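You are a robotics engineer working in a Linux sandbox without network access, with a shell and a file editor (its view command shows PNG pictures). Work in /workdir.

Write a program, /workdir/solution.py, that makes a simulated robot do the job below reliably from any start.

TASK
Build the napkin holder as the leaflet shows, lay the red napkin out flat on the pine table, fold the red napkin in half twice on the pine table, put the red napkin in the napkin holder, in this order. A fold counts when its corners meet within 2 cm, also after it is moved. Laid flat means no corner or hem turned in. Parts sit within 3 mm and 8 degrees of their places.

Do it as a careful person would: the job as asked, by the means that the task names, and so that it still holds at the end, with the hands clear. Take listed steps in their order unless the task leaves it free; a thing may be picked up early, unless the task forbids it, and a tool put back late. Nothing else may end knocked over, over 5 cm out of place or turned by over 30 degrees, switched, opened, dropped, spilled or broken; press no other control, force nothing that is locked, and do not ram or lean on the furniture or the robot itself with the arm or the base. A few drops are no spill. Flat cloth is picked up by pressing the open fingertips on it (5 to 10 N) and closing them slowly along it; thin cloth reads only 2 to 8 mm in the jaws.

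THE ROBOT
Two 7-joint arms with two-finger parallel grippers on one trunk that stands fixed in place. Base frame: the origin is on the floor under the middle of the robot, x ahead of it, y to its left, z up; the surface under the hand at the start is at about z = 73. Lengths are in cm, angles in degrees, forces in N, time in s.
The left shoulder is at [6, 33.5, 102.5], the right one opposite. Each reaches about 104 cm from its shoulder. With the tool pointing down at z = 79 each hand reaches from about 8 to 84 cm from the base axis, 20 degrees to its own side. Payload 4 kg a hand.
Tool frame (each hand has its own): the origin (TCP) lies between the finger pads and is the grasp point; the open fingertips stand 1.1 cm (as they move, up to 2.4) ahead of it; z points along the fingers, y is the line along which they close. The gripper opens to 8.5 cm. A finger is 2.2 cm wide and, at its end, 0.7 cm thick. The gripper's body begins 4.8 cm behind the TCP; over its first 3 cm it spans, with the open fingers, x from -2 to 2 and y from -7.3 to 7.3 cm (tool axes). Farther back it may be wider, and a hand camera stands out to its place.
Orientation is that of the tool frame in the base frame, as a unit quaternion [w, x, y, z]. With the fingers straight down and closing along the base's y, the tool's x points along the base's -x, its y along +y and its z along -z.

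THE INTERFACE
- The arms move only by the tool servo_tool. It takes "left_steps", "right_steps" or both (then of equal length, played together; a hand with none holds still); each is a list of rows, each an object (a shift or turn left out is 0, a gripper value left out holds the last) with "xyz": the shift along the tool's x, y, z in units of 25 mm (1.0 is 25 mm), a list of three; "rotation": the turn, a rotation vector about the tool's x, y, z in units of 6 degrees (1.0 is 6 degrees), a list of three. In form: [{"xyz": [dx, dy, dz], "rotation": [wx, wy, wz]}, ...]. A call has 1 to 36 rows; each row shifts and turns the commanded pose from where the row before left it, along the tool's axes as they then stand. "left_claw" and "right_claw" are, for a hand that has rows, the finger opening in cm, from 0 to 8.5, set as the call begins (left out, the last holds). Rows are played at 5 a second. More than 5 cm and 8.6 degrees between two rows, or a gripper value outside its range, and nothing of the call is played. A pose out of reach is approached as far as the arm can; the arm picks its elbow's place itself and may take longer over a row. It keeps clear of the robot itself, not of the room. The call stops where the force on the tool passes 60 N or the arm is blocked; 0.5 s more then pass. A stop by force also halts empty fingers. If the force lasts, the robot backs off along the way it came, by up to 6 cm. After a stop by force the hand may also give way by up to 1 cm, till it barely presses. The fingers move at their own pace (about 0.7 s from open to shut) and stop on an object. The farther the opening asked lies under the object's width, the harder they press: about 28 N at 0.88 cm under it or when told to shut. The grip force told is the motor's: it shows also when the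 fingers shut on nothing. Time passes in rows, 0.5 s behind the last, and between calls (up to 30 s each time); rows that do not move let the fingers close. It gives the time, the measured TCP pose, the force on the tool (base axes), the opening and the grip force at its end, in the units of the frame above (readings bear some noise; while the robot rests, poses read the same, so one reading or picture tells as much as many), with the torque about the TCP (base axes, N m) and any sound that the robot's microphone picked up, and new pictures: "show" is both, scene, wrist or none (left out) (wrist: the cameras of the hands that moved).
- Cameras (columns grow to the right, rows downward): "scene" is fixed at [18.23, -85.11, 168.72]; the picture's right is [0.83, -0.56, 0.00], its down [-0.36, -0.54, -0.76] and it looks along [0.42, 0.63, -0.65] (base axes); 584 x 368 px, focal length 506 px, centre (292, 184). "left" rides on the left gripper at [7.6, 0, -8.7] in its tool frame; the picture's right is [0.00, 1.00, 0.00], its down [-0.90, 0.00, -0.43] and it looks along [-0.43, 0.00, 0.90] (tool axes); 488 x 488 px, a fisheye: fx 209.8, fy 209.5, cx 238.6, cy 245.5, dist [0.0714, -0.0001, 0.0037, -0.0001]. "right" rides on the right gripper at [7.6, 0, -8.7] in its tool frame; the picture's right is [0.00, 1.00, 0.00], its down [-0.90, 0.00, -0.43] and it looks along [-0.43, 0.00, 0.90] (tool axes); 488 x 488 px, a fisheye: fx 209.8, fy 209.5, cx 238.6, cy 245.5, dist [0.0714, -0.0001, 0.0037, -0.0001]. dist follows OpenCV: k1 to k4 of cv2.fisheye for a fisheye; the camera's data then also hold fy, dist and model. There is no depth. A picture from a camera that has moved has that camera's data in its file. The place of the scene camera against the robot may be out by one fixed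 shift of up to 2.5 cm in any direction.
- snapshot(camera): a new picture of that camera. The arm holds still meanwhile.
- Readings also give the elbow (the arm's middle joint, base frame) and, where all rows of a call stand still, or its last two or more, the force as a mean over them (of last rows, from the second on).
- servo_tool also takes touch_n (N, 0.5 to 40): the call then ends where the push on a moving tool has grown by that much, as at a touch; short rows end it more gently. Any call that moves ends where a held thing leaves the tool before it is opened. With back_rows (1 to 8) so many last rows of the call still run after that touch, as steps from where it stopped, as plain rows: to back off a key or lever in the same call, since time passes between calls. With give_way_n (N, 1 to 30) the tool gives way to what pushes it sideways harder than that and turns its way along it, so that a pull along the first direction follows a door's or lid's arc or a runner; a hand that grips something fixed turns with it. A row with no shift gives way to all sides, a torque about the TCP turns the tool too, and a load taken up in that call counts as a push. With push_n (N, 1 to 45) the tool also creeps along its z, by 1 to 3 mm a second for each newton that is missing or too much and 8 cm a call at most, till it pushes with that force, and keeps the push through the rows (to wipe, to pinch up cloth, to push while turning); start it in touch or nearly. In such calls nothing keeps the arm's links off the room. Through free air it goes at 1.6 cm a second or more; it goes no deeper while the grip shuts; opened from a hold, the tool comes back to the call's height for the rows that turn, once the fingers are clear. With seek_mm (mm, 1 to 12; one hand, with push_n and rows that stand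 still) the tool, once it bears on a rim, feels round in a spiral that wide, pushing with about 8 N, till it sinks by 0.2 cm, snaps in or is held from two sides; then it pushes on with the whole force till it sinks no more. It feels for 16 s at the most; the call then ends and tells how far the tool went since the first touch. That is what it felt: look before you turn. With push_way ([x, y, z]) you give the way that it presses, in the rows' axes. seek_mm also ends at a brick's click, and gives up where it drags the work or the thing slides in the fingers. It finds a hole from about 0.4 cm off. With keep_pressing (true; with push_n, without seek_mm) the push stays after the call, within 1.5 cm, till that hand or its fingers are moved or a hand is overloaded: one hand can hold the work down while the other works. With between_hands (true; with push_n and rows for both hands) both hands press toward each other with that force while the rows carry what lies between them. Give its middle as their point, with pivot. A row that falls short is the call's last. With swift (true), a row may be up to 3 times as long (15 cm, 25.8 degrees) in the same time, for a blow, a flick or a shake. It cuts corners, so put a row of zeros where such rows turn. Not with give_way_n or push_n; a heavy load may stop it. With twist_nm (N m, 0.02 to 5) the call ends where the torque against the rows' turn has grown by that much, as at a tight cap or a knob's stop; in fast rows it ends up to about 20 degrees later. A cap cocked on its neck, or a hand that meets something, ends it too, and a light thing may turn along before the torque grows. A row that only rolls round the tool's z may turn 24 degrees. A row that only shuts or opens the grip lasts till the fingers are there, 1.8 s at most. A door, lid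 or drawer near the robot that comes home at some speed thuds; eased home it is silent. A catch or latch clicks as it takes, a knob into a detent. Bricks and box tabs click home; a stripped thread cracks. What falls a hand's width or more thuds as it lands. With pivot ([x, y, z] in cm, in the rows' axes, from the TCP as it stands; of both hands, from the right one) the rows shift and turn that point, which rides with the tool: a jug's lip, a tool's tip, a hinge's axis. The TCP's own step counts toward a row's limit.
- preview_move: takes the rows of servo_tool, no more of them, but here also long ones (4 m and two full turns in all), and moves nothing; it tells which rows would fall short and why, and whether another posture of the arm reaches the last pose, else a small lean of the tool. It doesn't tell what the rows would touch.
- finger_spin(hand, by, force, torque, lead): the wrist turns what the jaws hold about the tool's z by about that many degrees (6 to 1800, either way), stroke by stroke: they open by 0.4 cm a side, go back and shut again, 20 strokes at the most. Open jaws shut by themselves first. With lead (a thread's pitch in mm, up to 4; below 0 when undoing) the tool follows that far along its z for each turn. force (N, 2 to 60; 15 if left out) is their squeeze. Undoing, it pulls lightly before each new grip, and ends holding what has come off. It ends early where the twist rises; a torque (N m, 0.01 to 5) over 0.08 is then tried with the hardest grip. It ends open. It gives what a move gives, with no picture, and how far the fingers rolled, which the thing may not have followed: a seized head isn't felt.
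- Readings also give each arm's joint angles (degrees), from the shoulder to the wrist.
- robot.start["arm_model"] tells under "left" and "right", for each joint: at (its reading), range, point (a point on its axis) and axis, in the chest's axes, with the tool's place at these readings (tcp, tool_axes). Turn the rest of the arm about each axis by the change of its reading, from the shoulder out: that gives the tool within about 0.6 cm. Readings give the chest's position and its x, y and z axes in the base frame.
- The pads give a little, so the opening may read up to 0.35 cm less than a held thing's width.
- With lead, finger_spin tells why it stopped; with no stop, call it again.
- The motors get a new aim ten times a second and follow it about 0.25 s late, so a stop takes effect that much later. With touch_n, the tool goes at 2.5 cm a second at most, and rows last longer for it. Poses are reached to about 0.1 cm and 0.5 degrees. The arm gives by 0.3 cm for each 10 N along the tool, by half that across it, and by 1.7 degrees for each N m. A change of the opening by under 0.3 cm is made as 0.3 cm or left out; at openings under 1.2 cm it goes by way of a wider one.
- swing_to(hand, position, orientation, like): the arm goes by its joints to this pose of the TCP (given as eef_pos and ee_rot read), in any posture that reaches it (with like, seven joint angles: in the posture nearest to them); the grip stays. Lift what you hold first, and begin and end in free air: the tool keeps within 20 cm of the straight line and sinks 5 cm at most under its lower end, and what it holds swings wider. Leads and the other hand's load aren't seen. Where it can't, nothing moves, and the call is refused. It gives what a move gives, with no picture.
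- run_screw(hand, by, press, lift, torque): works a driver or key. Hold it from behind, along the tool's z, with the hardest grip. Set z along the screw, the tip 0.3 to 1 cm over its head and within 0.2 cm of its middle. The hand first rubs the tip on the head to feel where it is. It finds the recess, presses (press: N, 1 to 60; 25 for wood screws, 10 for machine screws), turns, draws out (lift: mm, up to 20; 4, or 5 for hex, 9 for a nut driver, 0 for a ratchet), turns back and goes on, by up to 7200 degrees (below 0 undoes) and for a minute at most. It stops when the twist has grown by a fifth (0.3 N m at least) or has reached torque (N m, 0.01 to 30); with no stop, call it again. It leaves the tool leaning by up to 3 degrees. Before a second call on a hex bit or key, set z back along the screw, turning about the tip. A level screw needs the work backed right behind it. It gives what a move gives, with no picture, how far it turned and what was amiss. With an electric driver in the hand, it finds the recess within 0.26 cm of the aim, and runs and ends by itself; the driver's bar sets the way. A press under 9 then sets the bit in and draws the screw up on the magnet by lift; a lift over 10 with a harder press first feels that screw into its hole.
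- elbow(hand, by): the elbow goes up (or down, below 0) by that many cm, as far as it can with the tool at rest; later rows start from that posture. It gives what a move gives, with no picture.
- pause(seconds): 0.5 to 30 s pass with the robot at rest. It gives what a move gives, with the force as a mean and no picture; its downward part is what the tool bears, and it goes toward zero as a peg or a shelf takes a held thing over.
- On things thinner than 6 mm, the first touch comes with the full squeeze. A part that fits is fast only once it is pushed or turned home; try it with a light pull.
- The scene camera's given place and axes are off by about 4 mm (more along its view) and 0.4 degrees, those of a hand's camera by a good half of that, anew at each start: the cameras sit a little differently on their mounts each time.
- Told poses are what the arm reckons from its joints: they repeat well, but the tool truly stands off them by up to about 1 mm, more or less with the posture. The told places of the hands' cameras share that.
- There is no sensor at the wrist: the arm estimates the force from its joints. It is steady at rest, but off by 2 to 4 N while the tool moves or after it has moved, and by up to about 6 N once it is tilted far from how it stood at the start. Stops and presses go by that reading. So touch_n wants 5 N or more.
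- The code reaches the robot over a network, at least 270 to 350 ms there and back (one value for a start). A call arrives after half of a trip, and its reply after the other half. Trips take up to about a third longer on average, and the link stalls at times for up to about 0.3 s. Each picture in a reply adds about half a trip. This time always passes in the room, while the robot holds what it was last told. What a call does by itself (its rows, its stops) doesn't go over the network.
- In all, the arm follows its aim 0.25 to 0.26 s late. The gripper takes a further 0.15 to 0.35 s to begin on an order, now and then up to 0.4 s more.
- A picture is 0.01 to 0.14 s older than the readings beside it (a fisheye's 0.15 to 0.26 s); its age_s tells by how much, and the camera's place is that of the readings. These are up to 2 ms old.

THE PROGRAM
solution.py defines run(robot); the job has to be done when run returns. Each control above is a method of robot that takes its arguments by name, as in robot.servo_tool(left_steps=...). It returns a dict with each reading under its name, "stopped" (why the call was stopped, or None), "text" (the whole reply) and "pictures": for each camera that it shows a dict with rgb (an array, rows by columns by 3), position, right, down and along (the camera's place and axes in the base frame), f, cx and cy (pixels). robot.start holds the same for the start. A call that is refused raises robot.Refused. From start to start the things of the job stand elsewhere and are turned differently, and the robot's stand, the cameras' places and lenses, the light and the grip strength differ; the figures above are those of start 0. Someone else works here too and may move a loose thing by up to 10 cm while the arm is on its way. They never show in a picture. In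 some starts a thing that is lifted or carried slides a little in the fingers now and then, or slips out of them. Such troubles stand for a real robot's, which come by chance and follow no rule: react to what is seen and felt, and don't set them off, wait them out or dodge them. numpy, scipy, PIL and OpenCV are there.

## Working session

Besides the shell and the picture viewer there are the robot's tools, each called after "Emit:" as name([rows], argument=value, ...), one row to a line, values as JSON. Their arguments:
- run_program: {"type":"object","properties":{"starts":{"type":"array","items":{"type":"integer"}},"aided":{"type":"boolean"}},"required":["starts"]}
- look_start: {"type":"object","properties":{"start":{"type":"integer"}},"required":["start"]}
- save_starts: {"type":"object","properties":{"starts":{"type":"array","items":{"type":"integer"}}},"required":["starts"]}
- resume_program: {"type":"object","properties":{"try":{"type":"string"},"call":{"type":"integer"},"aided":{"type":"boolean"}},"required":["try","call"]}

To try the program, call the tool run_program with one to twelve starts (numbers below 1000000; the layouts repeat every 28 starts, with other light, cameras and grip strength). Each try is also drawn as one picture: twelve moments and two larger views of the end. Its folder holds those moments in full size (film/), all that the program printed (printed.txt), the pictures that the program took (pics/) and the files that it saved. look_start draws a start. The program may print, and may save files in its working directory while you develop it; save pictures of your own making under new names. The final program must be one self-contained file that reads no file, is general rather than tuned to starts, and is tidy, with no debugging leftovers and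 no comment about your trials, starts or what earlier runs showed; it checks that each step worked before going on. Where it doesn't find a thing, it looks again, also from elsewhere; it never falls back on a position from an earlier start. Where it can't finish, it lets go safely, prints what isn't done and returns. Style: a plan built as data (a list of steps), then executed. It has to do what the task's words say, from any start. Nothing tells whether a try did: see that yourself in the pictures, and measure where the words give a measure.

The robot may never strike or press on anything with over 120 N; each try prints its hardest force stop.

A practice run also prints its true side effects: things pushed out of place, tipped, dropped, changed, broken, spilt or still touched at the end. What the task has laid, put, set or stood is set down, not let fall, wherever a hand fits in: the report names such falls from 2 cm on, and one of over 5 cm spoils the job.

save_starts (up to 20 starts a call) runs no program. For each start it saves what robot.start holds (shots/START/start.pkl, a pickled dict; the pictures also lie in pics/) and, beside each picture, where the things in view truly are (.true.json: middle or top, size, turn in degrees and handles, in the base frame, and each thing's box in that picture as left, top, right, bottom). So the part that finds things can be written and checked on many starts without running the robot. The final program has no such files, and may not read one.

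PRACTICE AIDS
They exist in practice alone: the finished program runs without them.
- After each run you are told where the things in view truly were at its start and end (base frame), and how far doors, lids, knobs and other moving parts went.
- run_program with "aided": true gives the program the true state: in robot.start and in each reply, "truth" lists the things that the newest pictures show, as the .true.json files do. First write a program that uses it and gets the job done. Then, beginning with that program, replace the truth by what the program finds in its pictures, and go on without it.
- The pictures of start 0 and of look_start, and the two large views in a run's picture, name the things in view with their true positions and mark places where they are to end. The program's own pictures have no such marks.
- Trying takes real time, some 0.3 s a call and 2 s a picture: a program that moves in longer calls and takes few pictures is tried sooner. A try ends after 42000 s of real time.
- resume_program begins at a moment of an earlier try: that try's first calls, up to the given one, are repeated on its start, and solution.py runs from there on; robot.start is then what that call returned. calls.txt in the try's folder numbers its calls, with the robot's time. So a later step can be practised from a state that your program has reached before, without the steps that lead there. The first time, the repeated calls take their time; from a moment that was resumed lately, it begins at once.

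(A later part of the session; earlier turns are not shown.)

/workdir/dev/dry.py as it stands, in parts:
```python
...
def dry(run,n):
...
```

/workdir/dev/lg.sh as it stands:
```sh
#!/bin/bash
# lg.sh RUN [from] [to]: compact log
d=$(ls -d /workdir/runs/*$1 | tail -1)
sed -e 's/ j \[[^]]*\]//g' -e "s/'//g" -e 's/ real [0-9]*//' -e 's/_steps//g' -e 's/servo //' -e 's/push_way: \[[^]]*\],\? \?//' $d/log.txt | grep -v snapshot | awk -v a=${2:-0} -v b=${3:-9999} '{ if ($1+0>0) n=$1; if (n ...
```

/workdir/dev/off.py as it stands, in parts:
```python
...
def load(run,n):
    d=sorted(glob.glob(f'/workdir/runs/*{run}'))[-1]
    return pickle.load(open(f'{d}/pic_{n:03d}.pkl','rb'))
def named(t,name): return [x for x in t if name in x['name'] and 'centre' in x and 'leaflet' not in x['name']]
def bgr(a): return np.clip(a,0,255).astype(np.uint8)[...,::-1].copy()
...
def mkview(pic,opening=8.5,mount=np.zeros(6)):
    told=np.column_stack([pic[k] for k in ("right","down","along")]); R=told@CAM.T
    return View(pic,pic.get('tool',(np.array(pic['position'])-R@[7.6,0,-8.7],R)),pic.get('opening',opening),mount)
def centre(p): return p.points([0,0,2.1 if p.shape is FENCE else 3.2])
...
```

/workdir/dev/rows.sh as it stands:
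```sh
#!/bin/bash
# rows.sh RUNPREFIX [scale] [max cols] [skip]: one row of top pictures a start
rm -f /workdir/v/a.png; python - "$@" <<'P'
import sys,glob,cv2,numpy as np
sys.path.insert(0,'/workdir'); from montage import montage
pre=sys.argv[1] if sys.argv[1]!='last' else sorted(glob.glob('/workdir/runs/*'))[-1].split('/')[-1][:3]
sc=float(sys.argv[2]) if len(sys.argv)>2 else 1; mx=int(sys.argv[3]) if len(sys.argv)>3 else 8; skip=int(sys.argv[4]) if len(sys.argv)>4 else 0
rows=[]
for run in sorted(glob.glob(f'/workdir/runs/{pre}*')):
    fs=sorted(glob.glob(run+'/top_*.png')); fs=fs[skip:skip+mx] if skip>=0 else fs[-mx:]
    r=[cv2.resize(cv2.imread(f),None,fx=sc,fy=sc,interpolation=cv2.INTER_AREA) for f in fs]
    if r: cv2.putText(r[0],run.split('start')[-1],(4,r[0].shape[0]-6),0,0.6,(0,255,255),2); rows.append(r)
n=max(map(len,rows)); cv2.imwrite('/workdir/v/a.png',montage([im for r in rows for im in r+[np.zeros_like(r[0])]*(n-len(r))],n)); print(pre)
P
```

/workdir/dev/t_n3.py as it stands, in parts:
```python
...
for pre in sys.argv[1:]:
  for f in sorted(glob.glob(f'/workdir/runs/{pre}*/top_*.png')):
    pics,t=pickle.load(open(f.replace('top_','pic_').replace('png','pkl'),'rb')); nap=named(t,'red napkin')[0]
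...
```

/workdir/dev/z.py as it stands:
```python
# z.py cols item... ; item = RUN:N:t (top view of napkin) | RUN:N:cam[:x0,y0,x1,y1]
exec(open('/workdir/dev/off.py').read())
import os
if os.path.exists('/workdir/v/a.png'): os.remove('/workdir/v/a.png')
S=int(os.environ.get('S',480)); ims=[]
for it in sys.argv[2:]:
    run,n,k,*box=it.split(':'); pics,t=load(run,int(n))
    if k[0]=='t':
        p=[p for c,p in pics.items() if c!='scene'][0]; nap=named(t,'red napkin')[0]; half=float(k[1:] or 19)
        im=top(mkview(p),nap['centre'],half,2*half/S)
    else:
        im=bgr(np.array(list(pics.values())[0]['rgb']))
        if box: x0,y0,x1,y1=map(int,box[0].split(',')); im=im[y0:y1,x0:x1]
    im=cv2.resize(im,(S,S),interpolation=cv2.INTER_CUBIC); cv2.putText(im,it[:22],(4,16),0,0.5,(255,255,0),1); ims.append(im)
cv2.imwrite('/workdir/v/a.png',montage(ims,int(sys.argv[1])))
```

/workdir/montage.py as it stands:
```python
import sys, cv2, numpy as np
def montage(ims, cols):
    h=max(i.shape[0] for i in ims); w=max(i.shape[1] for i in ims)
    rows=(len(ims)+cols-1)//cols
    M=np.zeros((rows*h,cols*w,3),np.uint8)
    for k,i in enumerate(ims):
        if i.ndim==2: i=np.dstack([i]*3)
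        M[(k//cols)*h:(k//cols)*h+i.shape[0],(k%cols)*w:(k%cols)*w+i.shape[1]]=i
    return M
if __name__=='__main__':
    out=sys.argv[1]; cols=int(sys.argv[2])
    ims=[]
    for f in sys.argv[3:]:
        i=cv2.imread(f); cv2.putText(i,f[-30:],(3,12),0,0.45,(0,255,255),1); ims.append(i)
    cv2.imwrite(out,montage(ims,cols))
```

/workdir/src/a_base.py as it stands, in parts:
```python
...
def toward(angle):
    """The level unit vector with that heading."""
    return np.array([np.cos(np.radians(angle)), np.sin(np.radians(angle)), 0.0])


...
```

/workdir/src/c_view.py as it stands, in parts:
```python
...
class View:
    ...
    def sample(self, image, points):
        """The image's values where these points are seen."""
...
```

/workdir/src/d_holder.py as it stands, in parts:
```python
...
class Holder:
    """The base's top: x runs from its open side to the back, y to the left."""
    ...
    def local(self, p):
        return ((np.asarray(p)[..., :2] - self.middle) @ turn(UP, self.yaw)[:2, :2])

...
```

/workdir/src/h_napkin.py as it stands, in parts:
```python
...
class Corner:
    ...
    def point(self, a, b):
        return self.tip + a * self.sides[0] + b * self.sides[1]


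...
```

```bash
cd /workdir; dev/rows.sh last 0.48 10 1; for d in runs/034*; do echo == $d; grep '>>' $d/log.txt | sed 's/   >> //; s/ sides.*//' | grep -v '^end' | tr '\n' ';' | cut -c1-900; echo; done
```

```text
034
== runs/034_start13
look 5 0.36 top 78.3 err [25.2, 22.0, 2.9, 2.9];look 12 0.69 top 77.2 err [14.0, 5.0, 0.2, 0.2];pinched 26.6 [0.2, 0.2] 16;taut 29.0 [0.2, 0.2];look 32 0.72 top 73.5 err [0.1, 0.1, 12.7, 12.7];look 44 1.0 top 73.5 err [0.1, 0.1, 0.6, 0.2];pinched 30.0 [0.2, 0.2] 89;taut 30.0 [0.2, 0.2];look 63 0.78 top 73.5 err [0.1, 10.8, 10.9, 0.2];look 75 1.0 top 73.6 err [0.1, 0.2, 0.4, 0.2];pinched 29.8 [0.24, 0.2] 89;taut 29.8 [0.24, 0.2];look 94 0.62 top 73.4 err [18.8, 19.1, 0.2, 0.2];look 106 0.93 top 73.5 err [2.5, 2.1, 2.8, 2.5];pinched 26.8 [1.05, 0.27] 90;taut 26.8 [1.05, 0.24];look 126 0.61 top 75.0 err [17.1, 0.2, 0.2, 18.8];look 138 0.86 top 74.8 err [4.8, 0.2, 0.2, 7.3];

== runs/034_start2
look 5 0.35 top 78.3 err [27.0, 23.7, 3.1, 3.1];look 12 0.71 top 77.2 err [16.9, 4.9, 0.1, 0.1];pinched 26.5 [0.19, 0.16] 27;taut 27.7 [0.19, 0.16];look 32 0.71 top 74.0 err [0.9, 0.1, 11.8, 15.2];look 44 1.0 top 73.7 err [0.6, 0.1, 0.1, 0.3];look 46 1.0 top 73.7 err [0.6, 0.1, 0.1, 0.3];pinched 30.0 [0.19, 0.16] 93;taut 30.0 [0.19, 0.16];look 66 0.75 top 73.6 err [0.5, 12.8, 12.7, 0.1];look 78 1.0 top 73.6 err [0.6, 0.3, 0.2, 0.1];look 80 1.0 top 73.6 err [0.6, 0.3, 0.2, 0.1];pinched 30.6 [0.24, 0.19] 88;taut 30.6 [0.24, 0.19];look 99 0.69 top 73.5 err [14.5, 15.0, 0.2, 0.2];look 111 1.0 top 73.7 err [0.6, 0.1, 0.2, 0.2];pinched 30.7 [0.16, 0.19] 89;taut 30.7 [0.16, 0.19];look 130 0.71 top 73.7 err [13.0, 0.1, 0.1, 15.9];look 142 1.0 top 73.5 err [0.4, 0.1, 0.1, 0.3];

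== runs/034_start20
look 5 0.32 top 78.7 err [28.4, 23.8, 5.3, 5.3];look 12 0.57 top 77.0 err [13.1, 11.5, 4.9, 4.9];pinched 20.9 [0.2, 0.24] 2;taut 29.0 [0.2, 0.24];

== runs/034_start27
look 5 0.36 top 77.5 err [25.5, 10.8, 10.8, 15.1];look 12 0.62 top 77.6 err [25.4, 4.9, 4.9, 8.5];pinched 14.9 [0.23, 0.21] 28;taut 16.5 [0.23, 0.21];look 32 0.63 top 75.7 err [4.4, 4.4, 12.7, 13.1];look 44 0.85 top 75.3 err [4.4, 4.4, 6.4, 0.6];pinched 29.9 [0.21, 0.17] 96;taut 29.9 [0.21, 0.17];look 64 0.58 top 73.7 err [0.4, 17.0, 23.2, 0.2];look 76 1.0 top 73.6 err [0.1, 0.0, 0.0, 0.3];look 78 1.0 top 73.6 err [0.1, 0.0, 0.0, 0.3];pinched 29.6 [0.23, 0.21] 99;taut 29.6 [0.23, 0.17];look 97 0.76 top 73.6 err [10.8, 11.7, 0.0, 0.2];look 109 0.99 top 73.6 err [0.0, 0.2, 0.3, 0.3];look 111 0.99 top 73.6 err [0.0, 0.2, 0.3, 0.3];pinched 29.8 [0.21, 0.17] 92;taut 29.8 [0.21, 0.17];look 131 0.73 top 73.8 err [13.0, 0.2, 0.2, 14.6];look 143 1.0 top 73.8 err [0.6, 0.2, 0.3, 0.2];

== runs/034_start7
look 5 0.31 top 78.1 err [28.8, 24.6, 4.5, 4.5];look 12 0.62 top 77.9 err [22.0, 4.8, 4.8, 6.1];look 14 0.62 top 77.9 err [22.0, 4.8, 4.8, 6.1];pinched 24.6 [0.2, 0.33] 37;taut 25.3 [0.2, 0.33];look 34 0.69 top 73.6 err [0.1, 0.1, 16.2, 12.5];look 46 0.99 top 73.7 err [0.1, 0.4, 0.3, 0.1];look 48 0.99 top 73.7 err [0.1, 0.4, 0.3, 0.1];pinched 29.0 [0.15, 0.2] 88;taut 29.0 [0.2, 0.2];look 67 0.78 top 73.7 err [0.1, 10.7, 11.7, 0.1];look 79 0.99 top 73.7 err [0.0, 0.0, 0.5, 0.2];look 81 0.99 top 73.7 err [0.0, 0.0, 0.5, 0.2];pinched 30.1 [0.2, 0.11] 93;taut 30.1 [0.2, 0.09];look 101 0.75 top 73.7 err [9.6, 14.3, 0.2, 0.2];look 113 1.0 top 73.5 err [0.1, 0.1, 0.5, 0.2];look 115 1.0 top 73.5 err [0.1, 0.1, 0.5, 0.2];look 117 1.0 top 73.5 err [0.1, 0.1, 0.5, 0.2];pinched 30.4 [0.24, 0.09] 97;taut 30.4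 [0.24, 0.09];look 136 0.42 top 76.2 err [8.7, 3.6, 17.6, 40.8];look 138 0.42 top 76.2 err [8

== runs/034_start8
look 5 0.35 top 78.8 err [26.3, 12.1, 12.1, 13.5];look 12 0.64 top 76.7 err [26.0, 4.8, 4.8, 9.1];pinched 25.9 [0.2, 0.2] 32;taut 29.0 [0.2, 0.2];
```

View /workdir/v/a.png

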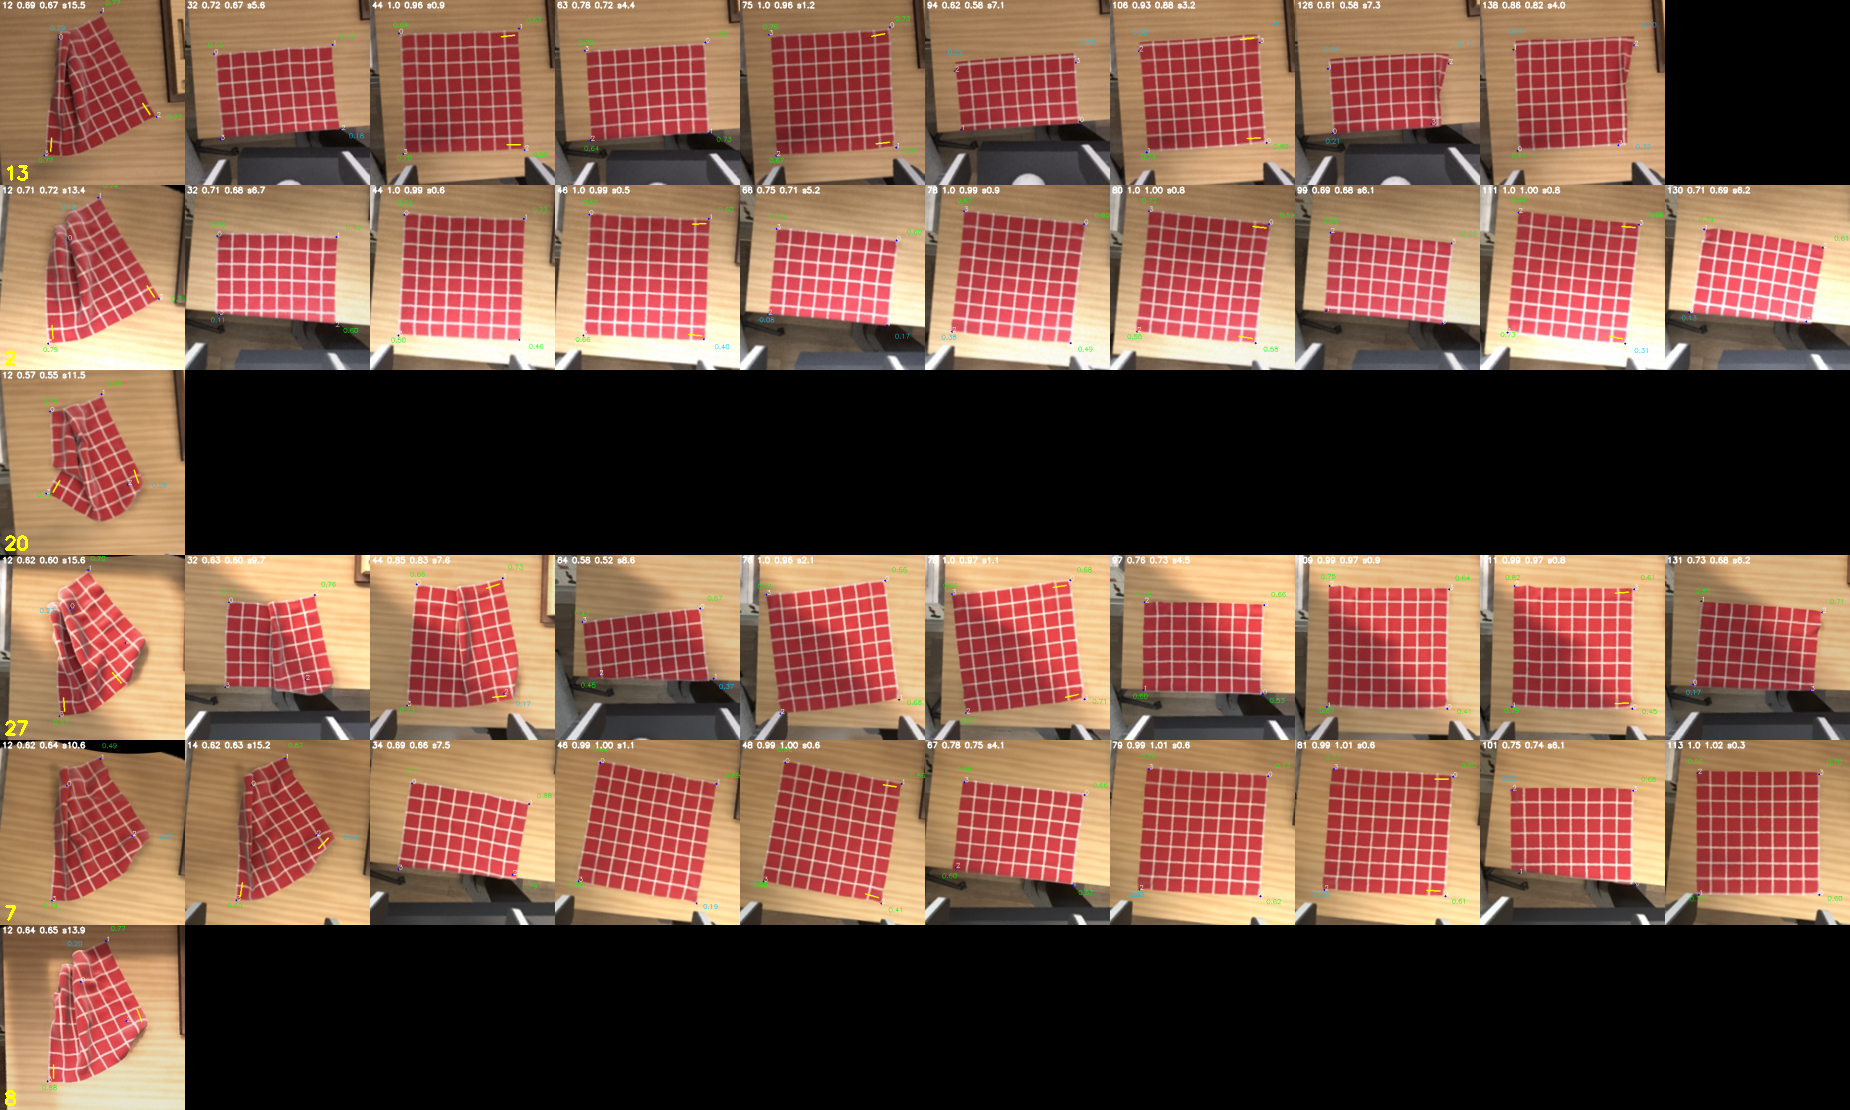

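```bash
cd /workdir; grep -h '>> end' runs/034*/log.txt | cut -c1-130; dev/lg.sh 034_start20 21 32; python - <<'P'
exec(open('/workdir/dev/off.py').read())
for run in ('034_start20','034_start8','034_start13','034_start2'):
    for n in (28,):
        t=load(run,n)[1]; print(run,named(t,'red napkin')[0]['own_corners'])
P
S=500 python dev/z.py 3 034_start20:28:s:60,40,360,340 034_start8:28:s:60,40,360,340 034_start13:28:s:60,40,360,340
```

```text
   >> end 27 3 [1.3, -0.8, 1.1] 2 [-1.1, -0.9, 0.9] z [73.1, 73.1, 75.4, 75.2]
   >> end 58 2 [-0.4, 0.8, 1.1] 1 [0.5, 0.1, 1.7] z [73.1, 74.5, 75.5, 73.2]
   >> end 89 1 [-0.5, 0.5, 2.7] 0 [-0.7, 0.3, 2.7] z [73.6, 74.1, 73.1, 73.1]
   >> end 121 0 [-1.5, 0.5, 1.4] 3 [-2.7, 0.8, 2.4] z [75.1, 73.1, 73.1, 74.1]
   >> end 27 3 [1.4, -0.8, 1.0] 2 [-2.0, -0.1, -0.0] z [74.0, 73.1, 75.9, 75.1]
   >> end 61 2 [-1.5, 0.8, 0.8] 1 [0.7, -1.0, 1.0] z [73.6, 75.3, 75.3, 73.1]
   >> end 94 1 [0.3, 1.3, 0.3] 0 [0.9, -0.8, 1.0] z [75.3, 76.2, 73.1, 73.1]
   >> end 125 0 [-0.9, 0.9, 1.0] 3 [1.0, -0.1, 1.3] z [75.2, 73.2, 73.1, 74.9]
   >> end 27 3 [1.3, -0.8, 1.0] 2 [0.5, 4.1, 4.1] z [74.0, 73.1, 70.9, 75.3]
   >> end 27 3 [1.3, -0.8, 1.1] 2 [4.3, -6.1, 0.8] z [73.7, 73.1, 73.1, 75.2]
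   >> end 59 2 [-0.9, -1.4, 3.9] 1 [-2.3, 0.1, 1.5] z [73.4, 74.8, 72.0, 73.1]
   >> end 92 1 [-1.7, 0.6, 1.1] 0 [0.8, -1.0, 1.6] z [74.7, 75.6, 73.1, 73.3]
   >> end 126 0 [-2.0, 0.8, 0.9] 3 [1.0, -0.2, 1.4] z [75.6, 73.1, 73.2, 74.7]
   >> end 29 3 [0.9, -0.8, 0.9] 2 [2.5, 0.1, -1.3] z [73.1, 73.1, 76.6, 75.1]
   >> end 62 2 [-1.4, 0.8, 0.9] 1 [-0.3, -0.7, 1.1] z [73.1, 75.1, 75.4, 73.1]
   >> end 96 1 [-1.5, 0.8, 2.5] 0 [0.4, 1.1, 0.2] z [75.5, 74.0, 73.1, 73.2]
   >> end 131 0 [-1.9, 0.5, 0.9] 0 [32.3, -0.1, -0.5] z [75.4, 73.1, 73.1, 73.1]
   >> end 27 3 [1.4, -0.8, 1.1] 2 [0.7, 1.6, 5.0] z [73.1, 73.1, 70.8, 75.1]
21 {push_n: 7.0, right: 4, right_claw: 0.0} t 52.8  | r [50.72, 15.06, 75.56] w 0.24 g 5.3 F [-1.0, -0.5, 7.3]
22 {right: 2} t 54.0  | r [50.6, 14.96, 76.15] w 0.24 g 5.5 F [-1.4, -0.4, 0.0]
   >> pinched 20.9 [0.2, 0.24] 2
23 {left: 16, right: 16} t 58.0  | l [50.68, 36.05, 108.53] w 0.2 g 13.1 F [-1.3, 0.4, -0.9] | r [51.97, 14.81, 108.49] w 0.24 g 5.2 F [0.7, -1.8, 1.0]
24 {left: 14, right: 14, touch_n: 5} t 61.7  | l [50.29, 40.13, 108.3] w 0.2 g 13.0 F [0.2, 0.3, 0.1] | r [52.38, 11.04, 108.34] w 0.24 g 4.8 F [0.8, 1.0, 2.1]
   >> taut 29.0 [0.2, 0.24]
25 {left: 25, right: 25} t 67.5  | l [44.21, 39.6, 88.54] w 0.2 g 13.2 F [-0.1, 1.7, 1.2] | r [46.89, 10.62, 88.49] w 0.24 g 5.4 F [0.8, -0.3, 1.2]
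26 {left: 15, right: 15} t 71.3  | l [20.78, 37.49, 78.06] w 0.2 g 13.1 F [-2.8, -0.9, -1.4] | r [22.64, 8.56, 78.23] w 0.24 g 5.1 F [-0.5, -0.2, 0.4]
   >> end 27 3 [1.3, -0.8, 1.0] 2 [0.5, 4.1, 4.1] z [74.0, 73.1, 70.9, 75.3]
28 {left: 4, left_claw: 4.0, right: 4, right_claw: 4.0} t 74.0  | l [20.75, 37.49, 78.08] w 4.0 g 0.0 F [-2.8, -0.7, -1.2] | r [22.64, 8.58, 78.24] w 4.04 g 0.0 F [-0.6, -0.6, 0.9]
29 {left: 4, right: 4} t 75.6  | l [20.75, 37.49, 86.04] w 4.0 g 0.1 F [-1.5, -0.4, -1.0] | r [22.58, 8.58, 86.29] w 4.04 g 0.1 F [0.0, -0.9, 0.5]
30 {right: 17} t 80.1  | r [47.14, -15.96, 97.99] w 4.04 g 0.1 F [-0.5, -0.7, 0.5]
31 {left: 13, left_claw: 8.5} t 83.5  | l [30.1, 23.28, 100.5] w 8.53 g 0.1 F [-1.1, 1.1, 0.3]Traceback (most recent call last):
  File "<stdin>", line 4, in <module>
  File "<string>", line 7, in load
FileNotFoundError: [Errno 2] No such file or directory: '/workdir/runs/034_start20/pic_028.pkl'
Traceback (most recent call last):
  File "/workdir/dev/z.py", line 7, in <module>
    run,n,k,*box=it.split(':'); pics,t=load(run,int(n))
                                       ~~~~^^^^^^^^^^^^
  File "<string>", line 7, in load
FileNotFoundError: [Errno 2] No such file or directory: '/workdir/runs/034_start20/pic_028.pkl'
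```

View /workdir/v/a.png

```text
The path /workdir/v/a.png does not exist. Please provide a valid path.
```

```bash
cd /workdir; python - <<'P'
exec(open('/workdir/dev/dry.py').read())
for run in ('034_start20','034_start8','034_start13','034_start2'):
    rig,b,sp=dry(run,12)
    for n in (27,32):
        t=named(load(run,n)[1],'red napkin')
        if t: c=np.array(t[0]['own_corners']); print(run,n,np.round(np.c_[b.frame.local(c),c[:,2]],1).tolist())
    t=[x for x in load(run,27)[1] if x['name']=='pine table'][0]; print({k:v for k,v in t.items() if k!='box'})
P
S=500 python dev/z.py 3 034_start20:27:s:0,40,300,340 034_start8:27:s:0,40,300,340 034_start13:27:s:0,40,300,340
```

```text
034_start20 27 [[-22.3, 50.1, 74.0], [-26.1, 19.5, 73.1], [-44.4, 24.1, 70.9], [-47.5, 53.1, 75.3]]
034_start20 32 [[-45.9, 53.5, 0.4], [-36.4, 27.0, 0.1], [-38.9, 18.2, 0.9], [-34.6, 45.4, 0.2]]
{'name': 'pine table', 'top': [69.5, -31.3, 73.0], 'size': [160.0, 78.0], 'yaw': -85.0}
034_start8 27 [[-22.4, 46.8, 73.1], [-28.9, 16.5, 73.1], [-47.3, 22.8, 70.8], [-47.6, 53.1, 75.1]]
034_start8 32 [[-43.0, 50.8, 0.1], [-40.1, 29.2, 0.1], [-47.1, 12.8, 5.1], [-38.5, 38.0, 0.2]]
{'name': 'pine table', 'top': [63.5, -28.2, 73.0], 'size': [160.0, 78.0], 'yaw': -89.0}
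034_start13 27 [[-20.5, 53.1, 73.1], [-20.3, 22.2, 73.1], [-48.0, 21.3, 75.4], [-47.7, 53.1, 75.2]]
034_start13 32 [[-21.3, 53.1, 73.1], [-21.1, 22.1, 73.1], [-43.4, 21.5, 64.0], [-43.7, 52.9, 64.0]]
{'name': 'pine table', 'top': [66.6, -20.4, 73.0], 'size': [160.0, 78.0], 'yaw': -86.0}
034_start2 27 [[-20.8, 52.2, 74.0], [-20.3, 21.3, 73.1], [-46.6, 21.2, 75.9], [-47.7, 52.4, 75.1]]
034_start2 32 [[-22.5, 52.5, 74.0], [-20.0, 21.6, 73.1], [-43.2, 19.8, 64.4], [-42.7, 50.3, 62.5]]
{'name': 'pine table', 'top': [62.4, -24.5, 73.0], 'size': [160.0, 78.0], 'yaw': -95.0}
```

View /workdir/v/a.png

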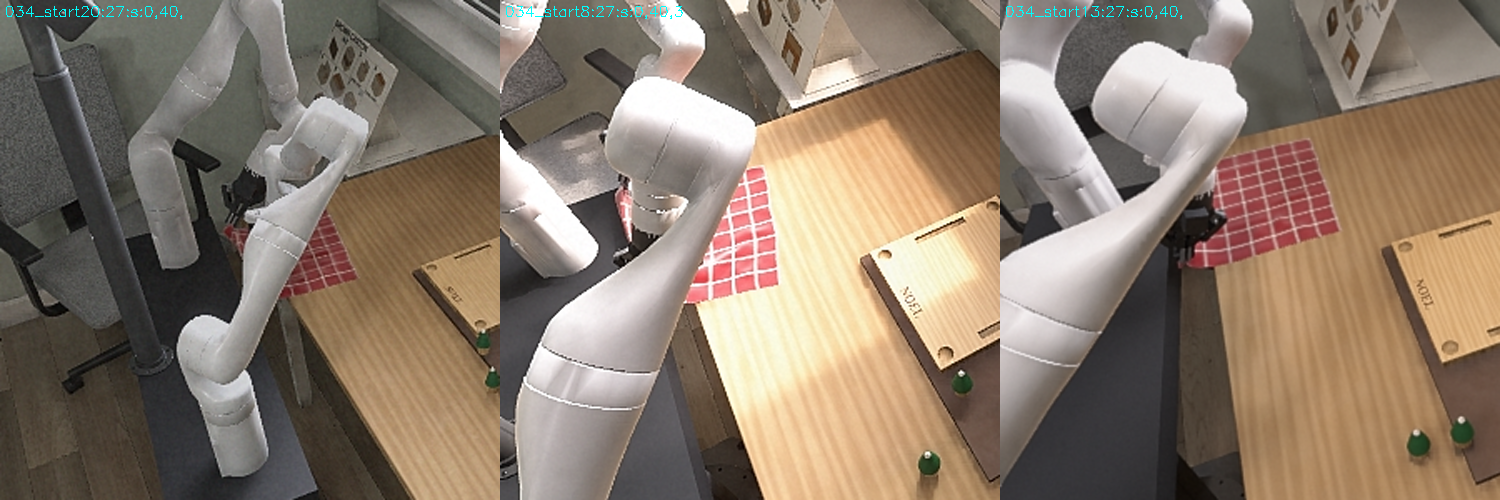

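```bash
cd /workdir; python - <<'P'
exec(open('/workdir/dev/off.py').read())
import json,os
for st in sorted(map(int,os.listdir('shots'))):
    T=[]
    for f in glob.glob(f'shots/{st}/**/*.true.json',recursive=True):
        j=json.load(open(f)); T+=j if isinstance(j,list) else j.get('things',[])
    h=[x for x in T if x['name']=='napkin holder' and 'centre' in x]; t=[x for x in T if x['name']=='pine table']; n=named(T,'red napkin')
    if not h or not t: print(st,'-',len(T)); continue
    H=Holder(np.array(h[0]['centre'][:2]),h[0]['yaw']+90); t=t[0]; F=Holder(np.array(t['top'][:2]),t['yaw']+90)
    e=[F.point(-t['size'][1]/2,v) for v in (43,74,80)]
    print(st,t['size'],'yaw',H.yaw,F.yaw,'edge u',np.round(H.local(np.array(e))[:2,0],1),'left v',round(H.local(e[2])[1],1),'x',np.round([e[0][0],e[1][0]],1),'y',round(e[1][1]),'nap',np.round(H.local(n[0]['centre'])) if n else '')
P
```

```text
0 [160.0, 78.0] yaw -9.0 -10.0 edge u [-41.3 -40.8] left v 59.1 x [34.  39.3] y 53 nap [13. 33.]
1 [160.0, 78.0] yaw -7.0 -7.0 edge u [-42.3 -42.3] left v 58.6 x [28.4 32.2] y 53 nap [ 7. 38.]
2 [160.0, 78.0] yaw -5.0 -5.0 edge u [-41.3 -41.3] left v 58.4 x [27.3 30. ] y 53 nap [16. 32.]
3 [160.0, 78.0] yaw -8.0 -8.0 edge u [-42. -42.] left v 58.7 x [30.9 35.2] y 53 nap [ 6. 33.]
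4 [160.0, 78.0] yaw -2.0 -2.0 edge u [-42.1 -42.1] left v 58.7 x [23.9 25. ] y 52 nap [ 5. 37.]
5 [160.0, 78.0] yaw -1.0 -1.0 edge u [-42.1 -42.1] left v 58.6 x [21.2 21.7] y 46 nap [ 7. 37.]
6 [160.0, 78.0] yaw -2.0 -2.0 edge u [-42. -42.] left v 58.7 x [27.  28.1] y 45 nap [12. 41.]
7 [160.0, 78.0] yaw -7.0 -6.0 edge u [-42.3 -42.8] left v 59.6 x [26.2 29.4] y 44 nap [ 7. 39.]
8 [160.0, 78.0] yaw 1.0 1.0 edge u [-42. -42.] left v 58.6 x [23.8 23.2] y 45 nap [ 6. 33.]
9 [160.0, 78.0] yaw 3.0 1.0 edge u [-40.1 -39. ] left v 60.5 x [21.3 20.7] y 50 nap [14. 38.]
10 [160.0, 78.0] yaw -7.0 -7.0 edge u [-42.1 -42.1] left v 58.8 x [31.  34.8] y 51 nap [ 4. 38.]
11 [160.0, 78.0] yaw -2.0 -2.0 edge u [-42.2 -42.2] left v 58.7 x [22.7 23.8] y 47 nap [ 6. 38.]
12 [160.0, 78.0] yaw -11.0 -11.0 edge u [-42.1 -42.1] left v 58.7 x [32.7 38.6] y 48 nap [10. 34.]
13 [160.0, 78.0] yaw 4.0 4.0 edge u [-42. -42.] left v 58.8 x [24.7 22.5] y 51 nap [ 8. 30.]
14 [160.0, 78.0] yaw 2.0 2.0 edge u [-42.1 -42.1] left v 58.7 x [22.3 21.2] y 41 nap [ 3. 32.]
15 [160.0, 78.0] yaw -6.0 -6.0 edge u [-42.2 -42.2] left v 58.7 x [29.8 33. ] y 52 nap [ 4. 39.]
16 [160.0, 78.0] yaw 1.0 1.0 edge u [-42.2 -42.2] left v 58.8 x [24.1 23.5] y 53 nap [ 4. 35.]
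17 [160.0, 78.0] yaw -2.0 -2.0 edge u [-42. -42.] left v 58.7 x [26.3 27.4] y 48 nap [ 1. 34.]
18 [160.0, 78.0] yaw -11.0 -11.0 edge u [-42.2 -42.2] left v 58.7 x [32.  37.9] y 50 nap [16. 33.]
19 [160.0, 78.0] yaw 3.0 3.0 edge u [-42.1 -42.1] left v 58.7 x [25.3 23.7] y 49 nap [ 6. 41.]
20 [160.0, 78.0] yaw 5.0 5.0 edge u [-42.1 -42.1] left v 58.7 x [26.9 24.2] y 39 nap [ 9. 42.]
21 [160.0, 78.0] yaw -3.0 -3.0 edge u [-42.2 -42.2] left v 58.7 x [26.3 27.9] y 42 nap [ 3. 35.]
22 [160.0, 78.0] yaw -4.0 -4.0 edge u [-42.3 -42.3] left v 58.7 x [31.4 33.6] y 44 nap [14. 35.]
23 [160.0, 78.0] yaw -1.0 -1.0 edge u [-41.9 -41.9] left v 61.1 x [24.4 24.9] y 46 nap [11. 45.]
24 [160.0, 78.0] yaw -6.0 -6.0 edge u [-42.1 -42.1] left v 58.7 x [28.6 31.8] y 52 nap [ 6. 35.]
25 [160.0, 78.0] yaw 3.0 3.0 edge u [-42.2 -42.2] left v 58.7 x [20.  18.4] y 50 nap [ 6. 33.]
26 [160.0, 78.0] yaw 0.0 0.0 edge u [-42.2 -42.2] left v 58.8 x [22.8 22.8] y 49 nap [ 5. 36.]
27 [160.0, 78.0] yaw -2.0 -2.0 edge u [-42.1 -42.1] left v 58.7 x [25.7 26.8] y 44 nap [ 4. 40.]
```

```bash
cd /workdir; cat > dev/t_edge.py <<'P'
exec(open('/workdir/dev/off.py').read())
import json
def truths(st):
    T=[]
    for f in glob.glob(f'/workdir/shots/{st%28}/**/*.true.json',recursive=True):
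        j=json.load(open(f)); T+=j if isinstance(j,list) else j.get('things',[])
    h=[x for x in T if x['name']=='napkin holder' and 'centre' in x][0]; t=[x for x in T if x['name']=='pine table'][0]
    return Holder(np.array(h['centre'][:2]),h['yaw']+90),Holder(np.array(t['top'][:2]),t['yaw']+90)
def cases():
    done=set()
    for d in sorted(glob.glob('/workdir/runs/0[23]*'))[::-1]:
        st=int(d.split('start')[-1])
        if st in done: continue
        H,F=truths(st)
        for f in sorted(glob.glob(d+'/top_*.png')):
            pics,t=pickle.load(open(f.replace('top_','pic_').replace('png','pkl'),'rb'))
            if 'left' in pics and H.local(np.array(pics['left']['position']))[0]<-17:
                done.add(st); yield st,H,F,mkview(pics['left']); break
if __name__=='__main__':
    ims=[]
    for st,H,F,v in cases():
        u,w=np.meshgrid(np.arange(-30,-54,-0.2),np.arange(65,-5,-0.2),indexing='ij')
        P=H.point(0,0,73)+u[...,None]*toward(H.yaw)+w[...,None]*toward(H.yaw+90)
        im=bgr(v.sample(v.rgb,P)); cv2.putText(im,str(st),(4,16),0,0.6,(0,255,255),2); ims.append(im)
    cv2.imwrite('/workdir/v/a.png',montage(ims,5))
P
python dev/t_edge.py
```

```text
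(no output)
```

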